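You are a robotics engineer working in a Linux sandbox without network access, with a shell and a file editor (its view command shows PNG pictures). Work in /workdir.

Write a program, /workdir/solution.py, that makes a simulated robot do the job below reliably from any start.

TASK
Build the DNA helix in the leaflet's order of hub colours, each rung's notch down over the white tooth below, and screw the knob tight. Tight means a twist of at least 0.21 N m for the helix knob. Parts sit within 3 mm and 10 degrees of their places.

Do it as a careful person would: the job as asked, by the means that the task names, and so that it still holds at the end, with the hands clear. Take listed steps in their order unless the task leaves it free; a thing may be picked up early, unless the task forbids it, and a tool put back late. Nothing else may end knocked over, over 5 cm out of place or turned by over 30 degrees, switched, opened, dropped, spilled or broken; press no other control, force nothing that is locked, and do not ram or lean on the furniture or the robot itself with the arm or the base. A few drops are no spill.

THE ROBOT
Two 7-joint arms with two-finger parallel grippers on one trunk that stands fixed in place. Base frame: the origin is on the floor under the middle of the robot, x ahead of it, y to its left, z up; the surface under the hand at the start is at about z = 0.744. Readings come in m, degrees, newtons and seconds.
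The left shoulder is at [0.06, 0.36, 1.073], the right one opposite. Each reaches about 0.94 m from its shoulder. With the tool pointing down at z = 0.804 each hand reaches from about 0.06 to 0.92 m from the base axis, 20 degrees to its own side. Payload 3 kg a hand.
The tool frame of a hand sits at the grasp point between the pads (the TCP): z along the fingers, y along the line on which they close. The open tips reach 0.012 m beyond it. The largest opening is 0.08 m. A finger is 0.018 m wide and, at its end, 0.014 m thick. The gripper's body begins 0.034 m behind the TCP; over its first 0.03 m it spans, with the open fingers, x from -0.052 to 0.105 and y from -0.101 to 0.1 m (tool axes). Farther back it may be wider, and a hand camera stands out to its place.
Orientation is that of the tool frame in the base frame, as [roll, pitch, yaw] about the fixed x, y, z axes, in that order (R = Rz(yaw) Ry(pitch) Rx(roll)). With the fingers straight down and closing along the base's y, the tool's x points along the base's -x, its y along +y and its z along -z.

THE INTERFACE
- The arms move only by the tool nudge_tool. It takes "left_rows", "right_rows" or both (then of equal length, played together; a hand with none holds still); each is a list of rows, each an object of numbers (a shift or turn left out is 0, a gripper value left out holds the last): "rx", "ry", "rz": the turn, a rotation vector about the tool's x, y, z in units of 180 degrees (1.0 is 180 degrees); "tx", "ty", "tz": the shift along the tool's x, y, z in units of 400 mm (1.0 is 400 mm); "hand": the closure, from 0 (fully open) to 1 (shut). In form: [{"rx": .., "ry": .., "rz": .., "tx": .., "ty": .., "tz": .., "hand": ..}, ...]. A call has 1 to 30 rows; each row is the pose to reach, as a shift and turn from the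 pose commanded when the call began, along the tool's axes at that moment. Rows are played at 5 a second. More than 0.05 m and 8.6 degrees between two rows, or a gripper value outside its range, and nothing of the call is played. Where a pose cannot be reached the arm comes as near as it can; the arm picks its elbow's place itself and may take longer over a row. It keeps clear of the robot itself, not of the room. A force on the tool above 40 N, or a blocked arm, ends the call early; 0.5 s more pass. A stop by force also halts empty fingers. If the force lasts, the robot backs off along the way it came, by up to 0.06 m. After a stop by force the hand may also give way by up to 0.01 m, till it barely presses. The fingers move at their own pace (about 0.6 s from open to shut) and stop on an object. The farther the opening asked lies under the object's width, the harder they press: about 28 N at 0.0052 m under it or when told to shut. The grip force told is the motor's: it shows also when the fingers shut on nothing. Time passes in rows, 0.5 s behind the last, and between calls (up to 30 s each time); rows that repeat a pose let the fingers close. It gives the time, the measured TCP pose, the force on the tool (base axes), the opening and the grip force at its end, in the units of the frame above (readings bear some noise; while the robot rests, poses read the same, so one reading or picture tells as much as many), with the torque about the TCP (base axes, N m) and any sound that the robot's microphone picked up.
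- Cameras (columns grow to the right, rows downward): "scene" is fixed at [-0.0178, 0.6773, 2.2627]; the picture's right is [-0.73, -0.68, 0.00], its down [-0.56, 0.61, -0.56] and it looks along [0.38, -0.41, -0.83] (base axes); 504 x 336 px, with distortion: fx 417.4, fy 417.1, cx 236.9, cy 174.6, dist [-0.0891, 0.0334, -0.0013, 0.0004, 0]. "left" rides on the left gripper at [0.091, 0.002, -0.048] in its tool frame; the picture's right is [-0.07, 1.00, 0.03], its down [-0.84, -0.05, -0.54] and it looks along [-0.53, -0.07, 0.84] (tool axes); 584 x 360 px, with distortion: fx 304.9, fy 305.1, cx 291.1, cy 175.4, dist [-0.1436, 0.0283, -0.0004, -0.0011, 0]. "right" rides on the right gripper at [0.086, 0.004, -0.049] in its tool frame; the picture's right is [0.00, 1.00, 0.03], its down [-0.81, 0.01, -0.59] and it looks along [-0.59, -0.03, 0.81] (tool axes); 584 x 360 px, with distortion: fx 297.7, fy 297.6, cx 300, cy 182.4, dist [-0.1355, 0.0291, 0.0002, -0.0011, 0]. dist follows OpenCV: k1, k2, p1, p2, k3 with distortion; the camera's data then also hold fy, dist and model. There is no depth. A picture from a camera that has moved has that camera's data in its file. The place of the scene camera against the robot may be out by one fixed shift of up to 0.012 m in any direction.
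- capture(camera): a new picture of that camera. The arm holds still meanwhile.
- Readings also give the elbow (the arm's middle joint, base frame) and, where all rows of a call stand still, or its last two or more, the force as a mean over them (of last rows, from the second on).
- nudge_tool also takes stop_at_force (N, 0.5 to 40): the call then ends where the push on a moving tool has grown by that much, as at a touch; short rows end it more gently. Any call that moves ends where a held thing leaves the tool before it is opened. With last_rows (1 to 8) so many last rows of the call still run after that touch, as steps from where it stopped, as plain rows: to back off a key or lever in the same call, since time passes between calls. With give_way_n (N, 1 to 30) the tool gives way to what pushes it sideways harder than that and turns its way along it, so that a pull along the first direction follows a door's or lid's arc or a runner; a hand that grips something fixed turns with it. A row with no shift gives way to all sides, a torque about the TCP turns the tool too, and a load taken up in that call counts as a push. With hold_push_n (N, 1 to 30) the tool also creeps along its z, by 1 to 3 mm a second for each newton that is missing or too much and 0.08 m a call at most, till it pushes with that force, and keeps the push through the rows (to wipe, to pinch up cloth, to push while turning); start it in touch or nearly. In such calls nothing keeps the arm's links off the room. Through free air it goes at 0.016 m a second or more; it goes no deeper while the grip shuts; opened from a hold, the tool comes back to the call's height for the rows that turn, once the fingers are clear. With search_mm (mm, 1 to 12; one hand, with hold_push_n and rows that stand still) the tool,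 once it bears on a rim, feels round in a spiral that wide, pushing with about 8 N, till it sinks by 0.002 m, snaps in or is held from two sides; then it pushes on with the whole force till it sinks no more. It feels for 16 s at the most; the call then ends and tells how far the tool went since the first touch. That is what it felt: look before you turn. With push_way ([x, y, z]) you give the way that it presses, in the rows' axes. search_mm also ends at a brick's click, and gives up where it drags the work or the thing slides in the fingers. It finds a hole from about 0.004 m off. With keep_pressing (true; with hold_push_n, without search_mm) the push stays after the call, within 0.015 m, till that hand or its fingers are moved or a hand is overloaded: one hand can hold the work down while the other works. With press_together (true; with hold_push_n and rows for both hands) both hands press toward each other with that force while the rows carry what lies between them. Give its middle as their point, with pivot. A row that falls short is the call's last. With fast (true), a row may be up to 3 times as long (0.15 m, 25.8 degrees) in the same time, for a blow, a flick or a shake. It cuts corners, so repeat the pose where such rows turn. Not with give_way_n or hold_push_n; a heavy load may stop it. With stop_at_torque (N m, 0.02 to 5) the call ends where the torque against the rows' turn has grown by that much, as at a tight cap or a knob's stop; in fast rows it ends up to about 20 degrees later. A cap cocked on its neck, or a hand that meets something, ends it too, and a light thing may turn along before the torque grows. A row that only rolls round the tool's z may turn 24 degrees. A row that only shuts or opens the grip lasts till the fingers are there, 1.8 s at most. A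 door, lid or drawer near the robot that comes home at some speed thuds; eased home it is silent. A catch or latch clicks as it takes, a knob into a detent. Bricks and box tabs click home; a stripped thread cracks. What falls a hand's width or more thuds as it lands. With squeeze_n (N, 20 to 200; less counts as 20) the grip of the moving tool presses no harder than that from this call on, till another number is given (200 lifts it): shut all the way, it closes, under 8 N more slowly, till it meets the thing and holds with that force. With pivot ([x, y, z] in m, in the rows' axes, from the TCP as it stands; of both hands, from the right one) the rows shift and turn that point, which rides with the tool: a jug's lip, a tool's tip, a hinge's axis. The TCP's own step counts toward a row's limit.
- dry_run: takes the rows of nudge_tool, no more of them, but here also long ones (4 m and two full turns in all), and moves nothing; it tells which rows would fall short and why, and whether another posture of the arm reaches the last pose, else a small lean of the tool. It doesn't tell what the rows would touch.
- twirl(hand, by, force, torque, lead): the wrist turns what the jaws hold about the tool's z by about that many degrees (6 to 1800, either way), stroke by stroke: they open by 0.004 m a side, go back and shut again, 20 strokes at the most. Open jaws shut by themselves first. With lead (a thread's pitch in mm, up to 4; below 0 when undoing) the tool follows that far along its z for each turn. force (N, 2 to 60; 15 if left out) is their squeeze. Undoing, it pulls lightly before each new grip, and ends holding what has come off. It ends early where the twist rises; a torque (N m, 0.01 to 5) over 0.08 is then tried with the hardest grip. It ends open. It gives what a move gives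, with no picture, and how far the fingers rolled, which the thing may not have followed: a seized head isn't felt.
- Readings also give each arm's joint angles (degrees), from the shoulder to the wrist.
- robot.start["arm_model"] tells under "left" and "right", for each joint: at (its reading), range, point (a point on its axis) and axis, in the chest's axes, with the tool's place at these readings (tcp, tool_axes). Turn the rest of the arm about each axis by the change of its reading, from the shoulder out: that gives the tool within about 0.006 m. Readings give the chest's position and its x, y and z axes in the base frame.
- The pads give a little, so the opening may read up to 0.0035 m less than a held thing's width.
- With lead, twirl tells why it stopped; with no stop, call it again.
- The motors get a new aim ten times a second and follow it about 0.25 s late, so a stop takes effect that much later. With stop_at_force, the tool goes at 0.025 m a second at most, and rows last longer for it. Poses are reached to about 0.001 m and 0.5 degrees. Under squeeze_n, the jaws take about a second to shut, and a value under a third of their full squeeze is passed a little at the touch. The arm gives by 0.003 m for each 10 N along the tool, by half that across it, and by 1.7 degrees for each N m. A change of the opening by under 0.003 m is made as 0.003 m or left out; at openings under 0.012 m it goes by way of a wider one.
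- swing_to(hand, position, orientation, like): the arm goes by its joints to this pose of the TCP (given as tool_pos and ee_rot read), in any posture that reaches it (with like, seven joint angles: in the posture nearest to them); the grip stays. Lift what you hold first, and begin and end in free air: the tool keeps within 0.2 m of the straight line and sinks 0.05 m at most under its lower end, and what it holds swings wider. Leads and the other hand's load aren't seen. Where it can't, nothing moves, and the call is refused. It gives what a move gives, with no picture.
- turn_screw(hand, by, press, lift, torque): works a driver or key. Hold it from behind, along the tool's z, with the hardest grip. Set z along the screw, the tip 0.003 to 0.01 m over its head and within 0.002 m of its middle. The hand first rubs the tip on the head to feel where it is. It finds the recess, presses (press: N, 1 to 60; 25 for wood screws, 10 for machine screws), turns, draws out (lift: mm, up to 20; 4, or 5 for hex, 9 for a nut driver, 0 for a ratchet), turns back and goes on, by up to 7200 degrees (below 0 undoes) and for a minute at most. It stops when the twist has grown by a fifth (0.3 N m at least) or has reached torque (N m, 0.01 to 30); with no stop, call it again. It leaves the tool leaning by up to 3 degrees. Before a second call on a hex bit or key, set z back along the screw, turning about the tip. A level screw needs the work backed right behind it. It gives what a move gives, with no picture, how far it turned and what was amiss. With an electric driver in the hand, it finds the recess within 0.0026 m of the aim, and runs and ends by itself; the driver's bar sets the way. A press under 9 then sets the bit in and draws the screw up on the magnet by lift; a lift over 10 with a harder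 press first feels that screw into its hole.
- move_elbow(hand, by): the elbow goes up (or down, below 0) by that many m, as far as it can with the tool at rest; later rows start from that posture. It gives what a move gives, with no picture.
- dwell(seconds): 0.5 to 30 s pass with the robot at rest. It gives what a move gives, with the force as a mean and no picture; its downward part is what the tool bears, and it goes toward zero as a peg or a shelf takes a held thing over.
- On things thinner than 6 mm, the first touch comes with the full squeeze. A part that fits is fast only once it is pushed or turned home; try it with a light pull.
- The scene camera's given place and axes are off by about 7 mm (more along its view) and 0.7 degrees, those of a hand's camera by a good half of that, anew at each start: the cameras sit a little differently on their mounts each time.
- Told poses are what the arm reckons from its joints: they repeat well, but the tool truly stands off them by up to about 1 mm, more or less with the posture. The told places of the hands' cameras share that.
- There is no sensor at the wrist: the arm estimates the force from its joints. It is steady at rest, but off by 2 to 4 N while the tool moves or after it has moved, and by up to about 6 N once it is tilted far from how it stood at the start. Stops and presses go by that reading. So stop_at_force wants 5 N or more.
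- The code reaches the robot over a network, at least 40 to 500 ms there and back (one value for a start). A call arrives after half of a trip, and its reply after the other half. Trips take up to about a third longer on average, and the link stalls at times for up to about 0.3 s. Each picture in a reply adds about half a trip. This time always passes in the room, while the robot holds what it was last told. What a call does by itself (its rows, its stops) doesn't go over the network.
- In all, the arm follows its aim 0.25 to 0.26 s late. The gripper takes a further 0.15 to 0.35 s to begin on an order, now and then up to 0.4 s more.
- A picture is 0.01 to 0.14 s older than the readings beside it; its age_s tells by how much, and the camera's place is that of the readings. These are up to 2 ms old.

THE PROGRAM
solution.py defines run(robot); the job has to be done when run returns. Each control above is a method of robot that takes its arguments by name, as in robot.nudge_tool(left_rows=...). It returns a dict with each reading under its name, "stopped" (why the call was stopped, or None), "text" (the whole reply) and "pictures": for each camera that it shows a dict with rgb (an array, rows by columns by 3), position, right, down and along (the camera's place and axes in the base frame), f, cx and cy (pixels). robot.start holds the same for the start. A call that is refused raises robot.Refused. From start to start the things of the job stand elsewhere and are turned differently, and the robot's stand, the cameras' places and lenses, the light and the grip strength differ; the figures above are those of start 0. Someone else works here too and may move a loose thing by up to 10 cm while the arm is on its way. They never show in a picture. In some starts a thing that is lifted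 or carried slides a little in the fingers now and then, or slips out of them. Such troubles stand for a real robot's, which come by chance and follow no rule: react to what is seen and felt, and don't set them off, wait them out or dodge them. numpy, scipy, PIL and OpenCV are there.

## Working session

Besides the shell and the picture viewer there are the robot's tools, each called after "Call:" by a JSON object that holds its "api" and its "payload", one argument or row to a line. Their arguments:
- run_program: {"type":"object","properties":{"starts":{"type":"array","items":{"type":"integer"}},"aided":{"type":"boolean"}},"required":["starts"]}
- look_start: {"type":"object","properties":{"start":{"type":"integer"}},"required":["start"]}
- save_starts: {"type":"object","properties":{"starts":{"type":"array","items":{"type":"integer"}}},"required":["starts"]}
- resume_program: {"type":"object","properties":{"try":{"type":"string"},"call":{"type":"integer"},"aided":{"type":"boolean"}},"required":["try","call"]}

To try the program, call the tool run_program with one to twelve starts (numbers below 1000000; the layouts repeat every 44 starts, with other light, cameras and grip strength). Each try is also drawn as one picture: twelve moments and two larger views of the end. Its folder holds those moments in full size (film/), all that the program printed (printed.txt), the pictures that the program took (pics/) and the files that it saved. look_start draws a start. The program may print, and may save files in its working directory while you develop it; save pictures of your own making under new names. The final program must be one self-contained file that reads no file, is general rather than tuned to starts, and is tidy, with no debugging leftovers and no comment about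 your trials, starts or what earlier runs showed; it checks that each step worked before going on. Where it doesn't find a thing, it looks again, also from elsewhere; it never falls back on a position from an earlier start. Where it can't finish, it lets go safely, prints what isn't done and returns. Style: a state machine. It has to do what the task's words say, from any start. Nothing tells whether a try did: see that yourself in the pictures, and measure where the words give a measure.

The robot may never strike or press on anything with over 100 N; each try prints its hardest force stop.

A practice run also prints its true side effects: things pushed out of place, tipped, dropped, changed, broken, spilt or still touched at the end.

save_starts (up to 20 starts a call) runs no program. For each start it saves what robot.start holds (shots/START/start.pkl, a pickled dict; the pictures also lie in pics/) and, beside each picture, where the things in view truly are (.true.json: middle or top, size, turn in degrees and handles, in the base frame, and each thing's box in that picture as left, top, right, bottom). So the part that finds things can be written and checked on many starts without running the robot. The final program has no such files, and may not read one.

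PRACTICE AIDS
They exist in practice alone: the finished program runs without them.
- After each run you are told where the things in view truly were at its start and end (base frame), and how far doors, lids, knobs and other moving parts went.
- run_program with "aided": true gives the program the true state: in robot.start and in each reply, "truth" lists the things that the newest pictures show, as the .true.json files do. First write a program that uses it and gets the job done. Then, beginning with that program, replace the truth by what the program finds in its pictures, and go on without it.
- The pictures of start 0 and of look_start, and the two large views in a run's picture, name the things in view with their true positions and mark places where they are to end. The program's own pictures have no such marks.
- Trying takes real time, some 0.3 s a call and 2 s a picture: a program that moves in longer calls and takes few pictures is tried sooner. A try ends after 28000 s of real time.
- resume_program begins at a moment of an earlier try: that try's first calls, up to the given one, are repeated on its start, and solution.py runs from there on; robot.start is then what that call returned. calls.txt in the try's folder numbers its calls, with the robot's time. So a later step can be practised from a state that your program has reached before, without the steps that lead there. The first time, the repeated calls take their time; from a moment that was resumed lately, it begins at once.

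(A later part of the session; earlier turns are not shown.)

Call:
{"api": "run_program", "payload": {
  "starts": [30,38,40,34,176,180,181,186,192,193,194,208],
  "aided": true
}}

```text
start 30: the program ran to its end; ended at 2052 s after 1047 calls; force stops 0; side effects: none; picture: runs/039_start30/film.png
truly, at the start (base frame, m): helix stand middle [0.666, -0.037, 0.838], turned -5.0 degrees; helix rung middle [0.745, -0.264, 0.756], turned 82.0 degrees; helix rung middle [0.749, 0.117, 0.756], turned -101.0 degrees; helix rung middle [0.638, -0.391, 0.756], turned 86.0 degrees; helix rung middle [0.57, -0.359, 0.756], turned -88.0 degrees; helix rung middle [0.817, 0.089, 0.756], turned 58.0 degrees; helix rung middle [0.819, 0.247, 0.756], turned 49.0 degrees; helix rung middle [0.674, 0.168, 0.756], turned 62.0 degrees; helix rung middle [0.683, -0.238, 0.756], turned 91.0 degrees; helix rung middle [0.606, -0.232, 0.756], turned -96.0 degrees; helix rung middle [0.728, 0.284, 0.756], turned -122.0 degrees; helix knob middle [0.711, -0.436, 0.757], turned 129.0 degrees; right rung tray middle [0.656, -0.305, 0.75], turned -106.0 degrees; left rung tray middle [0.78, 0.194, 0.75], turned -115.0 degrees
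truly, at the end (base frame, m): helix stand middle [0.667, -0.038, 0.838], turned -6.0 degrees; helix rung middle [0.666, -0.038, 0.897], turned -74.0 degrees; helix rung middle [0.666, -0.038, 0.793], turned 34.0 degrees; helix rung middle [0.666, -0.038, 0.808], turned 70.0 degrees; helix rung middle [0.666, -0.038, 0.823], turned 105.0 degrees; helix rung middle [0.666, -0.038, 0.912], turned -38.0 degrees; helix rung middle [0.666, -0.038, 0.853], turned 175.0 degrees; helix rung middle [0.666, -0.038, 0.867], turned -147.0 degrees; helix rung middle [0.666, -0.038, 0.882], turned -111.0 degrees; helix rung middle [0.666, -0.038, 0.778], turned -2.0 degrees; helix rung middle [0.666, -0.038, 0.838], turned 142.0 degrees; helix knob middle [0.667, -0.038, 0.928], turned 56.0 degrees
[88] The leaflet's order: red, blue, green, yellow, yellow, red, green, blue, red, yellow
[694] ALIGN: the red rung has slid in the fingers
[1047] The helix is built, and the knob took a twist of 0.35 N m.
calls 1047 clock 2052.0

start 38: the program ran to its end; ended at 2494 s after 1373 calls; force stops 0; side effects: none; picture: runs/039_start38/film.png
truly, at the start (base frame, m): helix stand middle [0.726, 0.007, 0.84], turned -48.0 degrees; helix rung middle [0.757, -0.21, 0.758], turned 80.0 degrees; helix rung middle [0.647, 0.322, 0.758], turned 121.0 degrees; helix rung middle [0.705, -0.343, 0.758], turned -91.0 degrees; helix rung middle [0.823, -0.181, 0.758], turned 107.0 degrees; helix rung middle [0.741, 0.182, 0.758], turned 119.0 degrees; helix rung middle [0.792, -0.353, 0.758], turned -90.0 degrees; helix rung middle [0.716, 0.327, 0.758], turned 97.0 degrees; helix rung middle [0.812, 0.202, 0.758], turned 95.0 degrees; helix rung middle [0.684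, 0.165, 0.758], turned 114.0 degrees; helix rung middle [0.692, -0.207, 0.758], turned -92.0 degrees; helix knob middle [0.847, -0.281, 0.759], turned -93.0 degrees; right rung tray middle [0.782, -0.263, 0.753], turned -85.0 degrees; left rung tray middle [0.733, 0.254, 0.753], turned -77.0 degrees
truly, at the end (base frame, m): helix stand middle [0.726, 0.007, 0.84], turned -49.0 degrees; helix rung middle [0.726, 0.007, 0.855], turned 131.0 degrees; helix rung middle [0.726, 0.007, 0.795], turned -12.0 degrees; helix rung middle [0.726, 0.007, 0.87], turned 168.0 degrees; helix rung middle [0.726, 0.007, 0.825], turned 61.0 degrees; helix rung middle [0.726, 0.007, 0.84], turned 96.0 degrees; helix rung middle [0.726, 0.007, 0.9], turned -121.0 degrees; helix rung middle [0.726, 0.007, 0.81], turned 23.0 degrees; helix rung middle [0.726, 0.007, 0.885], turned -157.0 degrees; helix rung middle [0.726, 0.007, 0.78], turned -48.0 degrees; helix rung middle [0.726, 0.007, 0.915], turned -85.0 degrees; helix knob middle [0.726, 0.007, 0.931], turned -151.0 degrees
[88] The leaflet's order: red, blue, green, yellow, yellow, red, green, blue, red, yellow
[381] FETCH: the right arm was stopped: stopped in row 6 (right hand): the held thing left the tool; the commanded pose is now the measured one
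[553] FETCH: a rung has been moved
[598] ALIGN: the left arm was stopped: stopped in row 4 (left hand): the held thing left the tool; the commanded pose is now the measured one
[681] ALIGN: the left arm was stopped: stopped in row 4 (left hand): the held thing left the tool; the commanded pose is now the measured one
[897] FETCH: the right arm was stopped: stopped in row 6 (right hand): the held thing left the tool; the commanded pose is now the measured one
[1373] The helix is built, and the knob took a twist of 0.32 N m.
calls 1373 clock 2494.1

start 40: the program ran to its end; ended at 1701 s after 961 calls; force stops 0; side effects: none; picture: runs/039_start40/film.png
truly, at the start (base frame, m): helix stand middle [0.565, -0.114, 0.825], turned 3.0 degrees; helix rung middle [0.627, -0.307, 0.743], turned 82.0 degrees; helix rung middle [0.716, 0.146, 0.743], turned 41.0 degrees; helix rung middle [0.639, 0.046, 0.743], turned 77.0 degrees; helix rung middle [0.512, -0.436, 0.743], turned -92.0 degrees; helix rung middle [0.724, 0.02, 0.743], turned -96.0 degrees; helix rung middle [0.692, -0.342, 0.743], turned 84.0 degrees; helix rung middle [0.606, -0.48, 0.743], turned -128.0 degrees; helix rung middle [0.545, -0.295, 0.743], turned 58.0 degrees; helix rung middle [0.612, 0.194, 0.743], turned -96.0 degrees; helix rung middle [0.582, 0.049, 0.743], turned 73.0 degrees; helix knob middle [0.661, -0.487, 0.744], turned 22.0 degrees; right rung tray middle [0.601, -0.391, 0.738], turned -101.0 degrees; left rung tray middle [0.668, 0.113, 0.738], turned -104.0 degrees; helix leaflet middle [0.875, -0.168, 0.863], turned -99.0 degrees
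truly, at the end (base frame, m): helix stand middle [0.565, -0.115, 0.825], turned -10.0 degrees; helix rung middle [0.565, -0.116, 0.885], turned -82.0 degrees; helix rung middle [0.565, -0.115, 0.78], turned 25.0 degrees; helix rung middle [0.565, -0.116, 0.795], turned 62.0 degrees; helix rung middle [0.565, -0.116, 0.825], turned 134.0 degrees; helix rung middle [0.565, -0.115, 0.9], turned -46.0 degrees; helix rung middle [0.566, -0.115, 0.84], turned 169.0 degrees; helix rung middle [0.565, -0.115, 0.855], turned -153.0 degrees; helix rung middle [0.565, -0.115, 0.87], turned -118.0 degrees; helix rung middle [0.565, -0.115, 0.765], turned -10.0 degrees; helix rung middle [0.565, -0.115, 0.81], turned 98.0 degrees; helix knob middle [0.565, -0.115, 0.916], turned 18.0 degrees; right rung tray middle [0.601, -0.391, 0.738], turned -101.0 degrees
[87] The leaflet's order: red, blue, green, yellow, yellow, red, green, blue, red, yellow
[756] ALIGN: the rod is not where it was
[961] The helix is built, and the knob took a twist of 0.31 N m.
calls 961 clock 1700.8

start 34: the program ran to its end; ended at 1928 s after 1180 calls; force stops 0; side effects: none; picture: runs/039_start34/film.png
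truly, at the start (base frame, m): helix stand middle [0.59, -0.068, 0.829], turned -165.0 degrees; helix rung middle [0.739, 0.226, 0.747], turned 160.0 degrees; helix rung middle [0.641, 0.26, 0.747], turned 58.0 degrees; helix rung middle [0.58, -0.261, 0.747], turned 85.0 degrees; helix rung middle [0.619, -0.401, 0.747], turned 107.0 degrees; helix rung middle [0.71, 0.056, 0.747], turned -114.0 degrees; helix rung middle [0.648, -0.254, 0.747], turned 77.0 degrees; helix rung middle [0.555, -0.398, 0.747], turned -91.0 degrees; helix rung middle [0.639, 0.106, 0.747], turned -126.0 degrees; helix rung middle [0.716, -0.269, 0.747], turned 89.0 degrees; helix rung middle [0.591, 0.131, 0.747], turned 55.0 degrees; helix knob middle [0.73, -0.457, 0.748], turned -176.0 degrees; left rung tray middle [0.678, 0.166, 0.742], turned -115.0 degrees; right rung tray middle [0.639, -0.334, 0.742], turned -91.0 degrees; helix leaflet middle [0.901, -0.104, 0.866], turned -98.0 degrees
truly, at the end (base frame, m): helix stand middle [0.59, -0.068, 0.829], turned -166.0 degrees; helix rung middle [0.59, -0.068, 0.889], turned 123.0 degrees; helix rung middle [0.59, -0.068, 0.874], turned 87.0 degrees; helix rung middle [0.59, -0.068, 0.799], turned -92.0 degrees; helix rung middle [0.59, -0.068, 0.814], turned -56.0 degrees; helix rung middle [0.59, -0.068, 0.829], turned -21.0 degrees; helix rung middle [0.59, -0.068, 0.769], turned -164.0 degrees; helix rung middle [0.59, -0.068, 0.859], turned 52.0 degrees; helix rung middle [0.59, -0.068, 0.784], turned -127.0 degrees; helix rung middle [0.59, -0.068, 0.844], turned 16.0 degrees; helix rung middle [0.59, -0.068, 0.904], turned 159.0 degrees; helix knob middle [0.59, -0.068, 0.92], turned 99.0 degrees; right rung tray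 middle [0.623, -0.293, 0.742], turned -94.0 degrees
[88] The leaflet's order: red, blue, green, yellow, yellow, red, green, blue, red, yellow
[157] FETCH: the left arm was stopped: stopped in row 6 (left hand): the held thing left the tool; the commanded pose is now the measured one
[527] The yellow rung does not yet sit right.
[650] FETCH: the right arm was stopped: stopped in row 6 (right hand): the held thing left the tool; the commanded pose is now the measured one
[967] ALIGN: the knob has slid in the fingers
[1180] The helix is built, and the knob took a twist of 0.31 N m.
calls 1180 clock 1927.7

start 176: the program ran to its end; ended at 2183 s after 1131 calls; force stops 0; side effects: none; picture: runs/039_start176/film.png
truly, at the start (base frame, m): helix stand middle [0.72, -0.011, 0.839], turned 179.0 degrees; helix rung middle [0.759, 0.31, 0.757], turned -127.0 degrees; helix rung middle [0.78, 0.148, 0.757], turned 84.0 degrees; helix rung middle [0.723, -0.219, 0.757], turned 80.0 degrees; helix rung middle [0.668, -0.359, 0.757], turned -102.0 degrees; helix rung middle [0.764, -0.374, 0.757], turned 166.0 degrees; helix rung middle [0.646, -0.232, 0.757], turned -88.0 degrees; helix rung middle [0.716, 0.156, 0.757], turned 96.0 degrees; helix rung middle [0.797, -0.214, 0.757], turned -73.0 degrees; helix rung middle [0.679, 0.334, 0.757], turned 64.0 degrees; helix rung middle [0.65, 0.173, 0.757], turned -78.0 degrees; helix knob middle [0.855, -0.217, 0.754], turned 174.0 degrees; left rung tray middle [0.735, 0.228, 0.752], turned -105.0 degrees; right rung tray middle [0.73, -0.286, 0.752], turned -83.0 degrees
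truly, at the end (base frame, m): helix stand middle [0.72, -0.01, 0.839], turned 179.0 degrees; helix rung middle [0.72, -0.011, 0.899], turned 104.0 degrees; helix rung middle [0.72, -0.011, 0.794], turned -146.0 degrees; helix rung middle [0.72, -0.011, 0.869], turned 33.0 degrees; helix rung middle [0.72, -0.011, 0.839], turned -39.0 degrees; helix rung middle [0.721, -0.011, 0.914], turned 140.0 degrees; helix rung middle [0.72, -0.011, 0.854], turned -3.0 degrees; helix rung middle [0.721, -0.01, 0.809], turned -110.0 degrees; helix rung middle [0.72, -0.011, 0.884], turned 68.0 degrees; helix rung middle [0.72, -0.01, 0.779], turned 178.0 degrees; helix rung middle [0.72, -0.01, 0.824], turned -74.0 degrees; helix knob middle [0.72, -0.01, 0.93], turned 71.0 degrees
[88] The leaflet's order: red, blue, green, yellow, yellow, red, green, blue, red, yellow
[482] FETCH: the green rung did not come into the hand
[525] FETCH: the right arm was stopped: stopped in row 5 (right hand): the held thing left the tool; the commanded pose is now the measured one
[1131] The helix is built, and the knob took a twist of 0.32 N m.
calls 1131 clock 2182.8

start 180: the program ran to its end; ended at 2439 s after 1498 calls; force stops 0; side effects: none; picture: runs/039_start180/film.png
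truly, at the start (base frame, m): helix stand middle [0.698, -0.042, 0.845], turned 168.0 degrees; helix rung middle [0.823, -0.344, 0.763], turned -57.0 degrees; helix rung middle [0.846, 0.203, 0.763], turned 95.0 degrees; helix rung middle [0.885, -0.194, 0.763], turned 111.0 degrees; helix rung middle [0.758, -0.345, 0.763], turned 108.0 degrees; helix rung middle [0.776, 0.161, 0.763], turned 89.0 degrees; helix rung middle [0.739, -0.217, 0.763], turned 124.0 degrees; helix rung middle [0.712, 0.155, 0.763], turned 99.0 degrees; helix rung middle [0.771, 0.318, 0.763], turned -178.0 degrees; helix rung middle [0.662, 0.276, 0.763], turned 114.0 degrees; helix rung middle [0.812, -0.19, 0.763], turned -90.0 degrees; helix knob middle [0.891, -0.352, 0.764], turned 85.0 degrees; left rung tray middle [0.763, 0.227, 0.757], turned -72.0 degrees
truly, at the end (base frame, m): helix stand middle [0.699, -0.039, 0.845], turned 165.0 degrees; helix rung middle [0.699, -0.039, 0.905], turned 91.0 degrees; helix rung middle [0.699, -0.039, 0.89], turned 55.0 degrees; helix rung middle [0.699, -0.039, 0.875], turned 20.0 degrees; helix rung middle [0.699, -0.039, 0.845], turned -52.0 degrees; helix rung middle [0.699, -0.039, 0.92], turned 127.0 degrees; helix rung middle [0.699, -0.039, 0.86], turned -17.0 degrees; helix rung middle [0.699, -0.039, 0.815], turned -124.0 degrees; helix rung middle [0.699, -0.038, 0.8], turned -159.0 degrees; helix rung middle [0.699, -0.039, 0.785], turned 165.0 degrees; helix rung middle [0.699, -0.039, 0.83], turned -88.0 degrees; helix knob middle [0.699, -0.039, 0.936], turned -40.0 degrees
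[88] The leaflet's order: red, blue, green, yellow, yellow, red, green, blue, red, yellow
[350] FETCH: the right arm was stopped: stopped in row 6 (right hand): the held thing left the tool; the commanded pose is now the measured one
[562] ALIGN: the right arm was stopped: stopped in row 15 (right hand): the held thing left the tool; the commanded pose is now the measured one
[681] FETCH: the green rung did not come into the hand
[759] ALIGN: the right arm was stopped: stopped in row 5 (right hand): the held thing left the tool; the commanded pose is now the measured one
[868] FETCH: the right arm was stopped: stopped in row 5 (right hand): the held thing left the tool; the commanded pose is now the measured one
[1498] The helix is built, and the knob took a twist of 0.30 N m.
calls 1498 clock 2438.5

start 181: the program ran to its end; ended at 1594 s after 863 calls; force stops 0; side effects: none; picture: runs/039_start181/film.png
truly, at the start (base frame, m): helix stand middle [0.621, -0.133, 0.829], turned 84.0 degrees; helix rung middle [0.714, 0.063, 0.747], turned -88.0 degrees; helix rung middle [0.743, 0.202, 0.747], turned -110.0 degrees; helix rung middle [0.686, 0.243, 0.747], turned -100.0 degrees; helix rung middle [0.69, -0.296, 0.747], turned 99.0 degrees; helix rung middle [0.688, -0.446, 0.747], turned 92.0 degrees; helix rung middle [0.781, 0.082, 0.747], turned 85.0 degrees; helix rung middle [0.615, -0.431, 0.747], turned 118.0 degrees; helix rung middle [0.755, -0.305, 0.747], turned -68.0 degrees; helix rung middle [0.61, -0.301, 0.747], turned -95.0 degrees; helix rung middle [0.653, 0.104, 0.747], turned -112.0 degrees; helix knob middle [0.76, -0.487, 0.748], turned 52.0 degrees; right rung tray middle [0.685, -0.378, 0.741], turned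 -92.0 degrees; left rung tray middle [0.736, 0.142, 0.741], turned -102.0 degrees
truly, at the end (base frame, m): helix stand middle [0.621, -0.133, 0.829], turned 84.0 degrees; helix rung middle [0.621, -0.132, 0.844], turned -98.0 degrees; helix rung middle [0.621, -0.132, 0.784], turned 118.0 degrees; helix rung middle [0.621, -0.132, 0.799], turned 155.0 degrees; helix rung middle [0.621, -0.133, 0.903], turned 47.0 degrees; helix rung middle [0.621, -0.133, 0.814], turned -173.0 degrees; helix rung middle [0.622, -0.133, 0.769], turned 83.0 degrees; helix rung middle [0.621, -0.133, 0.859], turned -63.0 degrees; helix rung middle [0.621, -0.133, 0.874], turned -26.0 degrees; helix rung middle [0.621, -0.133, 0.888], turned 10.0 degrees; helix rung middle [0.621, -0.133, 0.829], turned -134.0 degrees; helix knob middle [0.621, -0.133, 0.919], turned 46.0 degrees
[87] The leaflet's order: red, blue, green, yellow, yellow, red, green, blue, red, yellow
[863] The helix is built, and the knob took a twist of 0.30 N m.
calls 863 clock 1593.5

start 186: the program ran to its end; ended at 2044 s after 1038 calls; force stops 0; side effects: none; picture: runs/039_start186/film.png
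truly, at the start (base frame, m): helix stand middle [0.599, -0.137, 0.836], turned -86.0 degrees; helix rung middle [0.737, -0.331, 0.754], turned 90.0 degrees; helix rung middle [0.64, 0.06, 0.754], turned 62.0 degrees; helix rung middle [0.665, -0.302, 0.754], turned 107.0 degrees; helix rung middle [0.759, -0.004, 0.754], turned -103.0 degrees; helix rung middle [0.76, 0.165, 0.754], turned -154.0 degrees; helix rung middle [0.64, -0.487, 0.754], turned 79.0 degrees; helix rung middle [0.588, -0.332, 0.754], turned 98.0 degrees; helix rung middle [0.59, -0.467, 0.754], turned -107.0 degrees; helix rung middle [0.678, 0.191, 0.754], turned 72.0 degrees; helix rung middle [0.698, 0.035, 0.754], turned 57.0 degrees; helix knob middle [0.733, -0.501, 0.755], turned 57.0 degrees; left rung tray middle [0.726, 0.095, 0.749], turned -109.0 degrees; clay middle [0.514, -0.941, 0.751], turned -69.0 degrees; crayons middle [0.42, -1.008, 0.75], turned 9.0 degrees
truly, at the end (base frame, m): helix stand middle [0.599, -0.138, 0.836], turned -86.0 degrees; helix rung middle [0.598, -0.138, 0.776], turned -84.0 degrees; helix rung middle [0.599, -0.138, 0.881], turned 166.0 degrees; helix rung middle [0.598, -0.137, 0.866], turned 135.0 degrees; helix rung middle [0.598, -0.137, 0.821], turned 24.0 degrees; helix rung middle [0.598, -0.137, 0.911], turned -119.0 degrees; helix rung middle [0.598, -0.138, 0.851], turned 96.0 degrees; helix rung middle [0.598, -0.138, 0.806], turned -11.0 degrees; helix rung middle [0.598, -0.138, 0.791], turned -48.0 degrees; helix rung middle [0.598, -0.138, 0.896], turned -156.0 degrees; helix rung middle [0.598, -0.138, 0.836], turned 60.0 degrees; helix knob middle [0.599, -0.138, 0.927], turned 48.0 degrees; right rung tray middle [0.661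, -0.395, 0.749], turned -93.0 degrees
[90] The leaflet's order: red, blue, green, yellow, yellow, red, green, blue, red, yellow
[257] FETCH: the green rung did not come into the hand
[712] The blue rung does not yet sit right.
[929] RUN_DOWN: the right arm does not get to [ 0.598 -0.138  0.992]
[1038] The helix is built, and the knob took a twist of 0.31 N m.
calls 1038 clock 2043.7

start 192: the program ran to its end; ended at 2103 s after 1176 calls; force stops 0; side effects: none; picture: runs/039_start192/film.png
truly, at the start (base frame, m): helix stand middle [0.735, -0.246, 0.838], turned 76.0 degrees; helix rung middle [0.708, -0.44, 0.756], turned -120.0 degrees; helix rung middle [0.829, -0.049, 0.756], turned 68.0 degrees; helix rung middle [0.767, -0.606, 0.756], turned 9.0 degrees; helix rung middle [0.669, -0.044, 0.756], turned -92.0 degrees; helix rung middle [0.737, -0.046, 0.756], turned -96.0 degrees; helix rung middle [0.816, 0.103, 0.756], turned 169.0 degrees; helix rung middle [0.782, -0.417, 0.756], turned 95.0 degrees; helix rung middle [0.622, -0.458, 0.756], turned 106.0 degrees; helix rung middle [0.709, 0.086, 0.756], turned 69.0 degrees; helix rung middle [0.675, -0.575, 0.756], turned -128.0 degrees; helix knob middle [0.765, -0.514, 0.757], turned -112.0 degrees; left rung tray middle [0.763, 0.011, 0.75], turned -97.0 degrees; right rung tray middle [0.711, -0.509, 0.75], turned -82.0 degrees
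truly, at the end (base frame, m): helix stand middle [0.734, -0.246, 0.838], turned 76.0 degrees; helix rung middle [0.735, -0.246, 0.853], turned -99.0 degrees; helix rung middle [0.735, -0.246, 0.793], turned 110.0 degrees; helix rung middle [0.735, -0.246, 0.808], turned 146.0 degrees; helix rung middle [0.735, -0.246, 0.913], turned 37.0 degrees; helix rung middle [0.735, -0.246, 0.838], turned -141.0 degrees; helix rung middle [0.735, -0.246, 0.898], turned 0.0 degrees; helix rung middle [0.735, -0.246, 0.868], turned -68.0 degrees; helix rung middle [0.735, -0.246, 0.883], turned -33.0 degrees; helix rung middle [0.734, -0.246, 0.778], turned 74.0 degrees; helix rung middle [0.735, -0.246, 0.823], turned -178.0 degrees; helix knob middle [0.734, -0.246, 0.929], turned -160.0 degrees
[84] The leaflet's order: red, blue, green, yellow, yellow, red, green, blue, red, yellow
[521] THREAD: the green rung has slid in the fingers
[857] CHECK_RUNG: the yellow rung is not to be seen on the rod
[1176] The helix is built, and the knob took a twist of 0.30 N m.
calls 1176 clock 2102.5

start 193: the program ran to its end; ended at 2211 s after 1112 calls; force stops 0; side effects: none; picture: runs/039_start193/film.png
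truly, at the start (base frame, m): helix stand middle [0.686, -0.141, 0.836], turned -120.0 degrees; helix rung middle [0.771, -0.356, 0.754], turned 104.0 degrees; helix rung middle [0.618, -0.478, 0.754], turned -59.0 degrees; helix rung middle [0.637, 0.049, 0.754], turned -114.0 degrees; helix rung middle [0.7, -0.329, 0.754], turned -97.0 degrees; helix rung middle [0.639, -0.311, 0.754], turned 98.0 degrees; helix rung middle [0.771, -0.017, 0.754], turned -108.0 degrees; helix rung middle [0.724, -0.449, 0.754], turned -18.0 degrees; helix rung middle [0.716, 0.024, 0.754], turned 64.0 degrees; helix rung middle [0.793, 0.132, 0.754], turned 51.0 degrees; helix rung middle [0.708, 0.185, 0.754], turned -134.0 degrees; helix knob middle [0.817, -0.493, 0.751], turned -159.0 degrees; right rung tray middle [0.689, -0.41, 0.748], turned -101.0 degrees; helix leaflet middle [0.972, -0.254, 0.873], turned -93.0 degrees; left rung tray middle [0.747, 0.092, 0.748], turned -114.0 degrees
truly, at the end (base frame, m): helix stand middle [0.686, -0.141, 0.836], turned -120.0 degrees; helix rung middle [0.686, -0.141, 0.776], turned -120.0 degrees; helix rung middle [0.686, -0.141, 0.791], turned -84.0 degrees; helix rung middle [0.686, -0.14, 0.866], turned 95.0 degrees; helix rung middle [0.686, -0.14, 0.836], turned 23.0 degrees; helix rung middle [0.686, -0.14, 0.91], turned -157.0 degrees; helix rung middle [0.686, -0.14, 0.895], turned 167.0 degrees; helix rung middle [0.686, -0.141, 0.806], turned -48.0 degrees; helix rung middle [0.686, -0.14, 0.88], turned 131.0 degrees; helix rung middle [0.686, -0.14, 0.851], turned 59.0 degrees; helix rung middle [0.686, -0.141, 0.821], turned -12.0 degrees; helix knob middle [0.686, -0.141, 0.926], turned -170.0 degrees
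[88] The leaflet's order: red, blue, green, yellow, yellow, red, green, blue, red, yellow
[1112] The helix is built, and the knob took a twist of 0.34 N m.
calls 1112 clock 2211.3

start 194: the program ran to its end; ended at 1567 s after 937 calls; force stops 0; side effects: none; picture: runs/039_start194/film.png
truly, at the start (base frame, m): helix stand middle [0.666, -0.02, 0.834], turned 96.0 degrees; helix rung middle [0.665, 0.169, 0.752], turned -109.0 degrees; helix rung middle [0.606, -0.177, 0.752], turned -115.0 degrees; helix rung middle [0.741, -0.233, 0.752], turned 90.0 degrees; helix rung middle [0.744, 0.17, 0.752], turned -80.0 degrees; helix rung middle [0.686, 0.311, 0.752], turned 81.0 degrees; helix rung middle [0.812, 0.161, 0.752], turned -103.0 degrees; helix rung middle [0.559, -0.32, 0.752], turned 71.0 degrees; helix rung middle [0.765, 0.337, 0.752], turned 86.0 degrees; helix rung middle [0.667, -0.201, 0.752], turned -105.0 degrees; helix rung middle [0.628, -0.344, 0.752], turned 59.0 degrees; helix knob middle [0.717, -0.392, 0.753], turned 118.0 degrees; right rung tray middle [0.661, -0.268, 0.747], turned -107.0 degrees; left rung tray middle [0.754, 0.244, 0.747], turned -98.0 degrees
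truly, at the end (base frame, m): helix stand middle [0.666, -0.018, 0.834], turned 93.0 degrees; helix rung middle [0.666, -0.018, 0.894], turned 21.0 degrees; helix rung middle [0.665, -0.017, 0.789], turned 129.0 degrees; helix rung middle [0.666, -0.018, 0.804], turned 166.0 degrees; helix rung middle [0.666, -0.018, 0.834], turned -122.0 degrees; helix rung middle [0.666, -0.017, 0.819], turned -158.0 degrees; helix rung middle [0.666, -0.017, 0.849], turned -86.0 degrees; helix rung middle [0.666, -0.018, 0.864], turned -50.0 degrees; helix rung middle [0.666, -0.018, 0.879], turned -14.0 degrees; helix rung middle [0.666, -0.017, 0.774], turned 94.0 degrees; helix rung middle [0.666, -0.017, 0.909], turned 57.0 degrees; helix knob middle [0.666, -0.018, 0.925], turned 140.0 degrees; crayons middle [0.367, -0.736, 0.748], turned -69.0 degrees
[88] The leaflet's order: red, blue, green, yellow, yellow, red, green, blue, red, yellow
[937] The helix is built, and the knob took a twist of 0.29 N m.
calls 937 clock 1567.3

start 208: the program ran to its end; ended at 1563 s after 885 calls; force stops 0; side effects: none; picture: runs/039_start208/film.png
truly, at the start (base frame, m): helix stand middle [0.703, -0.07, 0.832], turned -148.0 degrees; helix rung middle [0.682, 0.278, 0.75], turned 103.0 degrees; helix rung middle [0.75, -0.41, 0.75], turned -61.0 degrees; helix rung middle [0.725, 0.124, 0.75], turned 97.0 degrees; helix rung middle [0.775, 0.277, 0.75], turned -84.0 degrees; helix rung middle [0.835, -0.19, 0.75], turned 115.0 degrees; helix rung middle [0.844, 0.163, 0.75], turned -74.0 degrees; helix rung middle [0.702, -0.268, 0.75], turned 107.0 degrees; helix rung middle [0.823, -0.375, 0.75], turned -54.0 degrees; helix rung middle [0.789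, 0.117, 0.75], turned 98.0 degrees; helix rung middle [0.773, -0.237, 0.75], turned 119.0 degrees; helix knob middle [0.872, -0.282, 0.751], turned -34.0 degrees; left rung tray middle [0.77, 0.209, 0.745], turned -84.0 degrees; right rung tray middle [0.792, -0.294, 0.745], turned -67.0 degrees
truly, at the end (base frame, m): helix stand middle [0.703, -0.07, 0.832], turned -148.0 degrees; helix rung middle [0.703, -0.07, 0.772], turned -147.0 degrees; helix rung middle [0.703, -0.07, 0.877], turned 104.0 degrees; helix rung middle [0.703, -0.07, 0.862], turned 68.0 degrees; helix rung middle [0.703, -0.07, 0.817], turned -40.0 degrees; helix rung middle [0.703, -0.07, 0.907], turned 176.0 degrees; helix rung middle [0.703, -0.07, 0.847], turned 32.0 degrees; helix rung middle [0.703, -0.071, 0.802], turned -76.0 degrees; helix rung middle [0.702, -0.07, 0.787], turned -111.0 degrees; helix rung middle [0.703, -0.07, 0.892], turned 140.0 degrees; helix rung middle [0.703, -0.07, 0.832], turned -3.0 degrees; helix knob middle [0.703, -0.07, 0.923], turned -165.0 degrees
[88] The leaflet's order: red, blue, green, yellow, yellow, red, green, blue, red, yellow
[885] The helix is built, and the knob took a twist of 0.35 N m.
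calls 885 clock 1563.1
```

```bash
cd /workdir; ls; cat mk.sh; wc -l src/*.py; awk 'length>100{print FILENAME": "FNR": "length}' src/*.py
```

```text
__pycache__
base.py
dev.py
e1.py
ed.py
ev.sh
jam.py
lg.py
lp.sh
mk.sh
mont.py
off.py
pics
res.py
runs
sh.sh
shots
sj.sh
solution.py
src
start0
summ.py
tmp
tools.py
up.py
vt.py
#!/bin/bash
# mk.sh [dev] : builds solution.py
cd /workdir; cat src/p1_*.py src/p2_*.py src/p3_*.py src/p4_*.py > solution.py
if [ "$1" = dev ]; then cat dev.py >> solution.py; [ -n "$2" ] && cat "$2" >> solution.py; fi
python -m py_compile solution.py && wc -l solution.py
   195 src/p1_geometry.py
   644 src/p2_vision.py
   499 src/p3_motion.py
  1012 src/p4_job.py
  2350 total
src/p2_vision.py: 117: 102
src/p2_vision.py: 298: 102
src/p2_vision.py: 351: 101
src/p3_motion.py: 52: 106
src/p3_motion.py: 54: 101
src/p3_motion.py: 82: 101
src/p3_motion.py: 158: 103
src/p3_motion.py: 280: 106
src/p4_job.py: 71: 106
src/p4_job.py: 78: 102
src/p4_job.py: 226: 101
src/p4_job.py: 228: 101
src/p4_job.py: 424: 102
src/p4_job.py: 433: 101
src/p4_job.py: 567: 102
src/p4_job.py: 614: 104
src/p4_job.py: 692: 103
src/p4_job.py: 711: 101
src/p4_job.py: 874: 102
```

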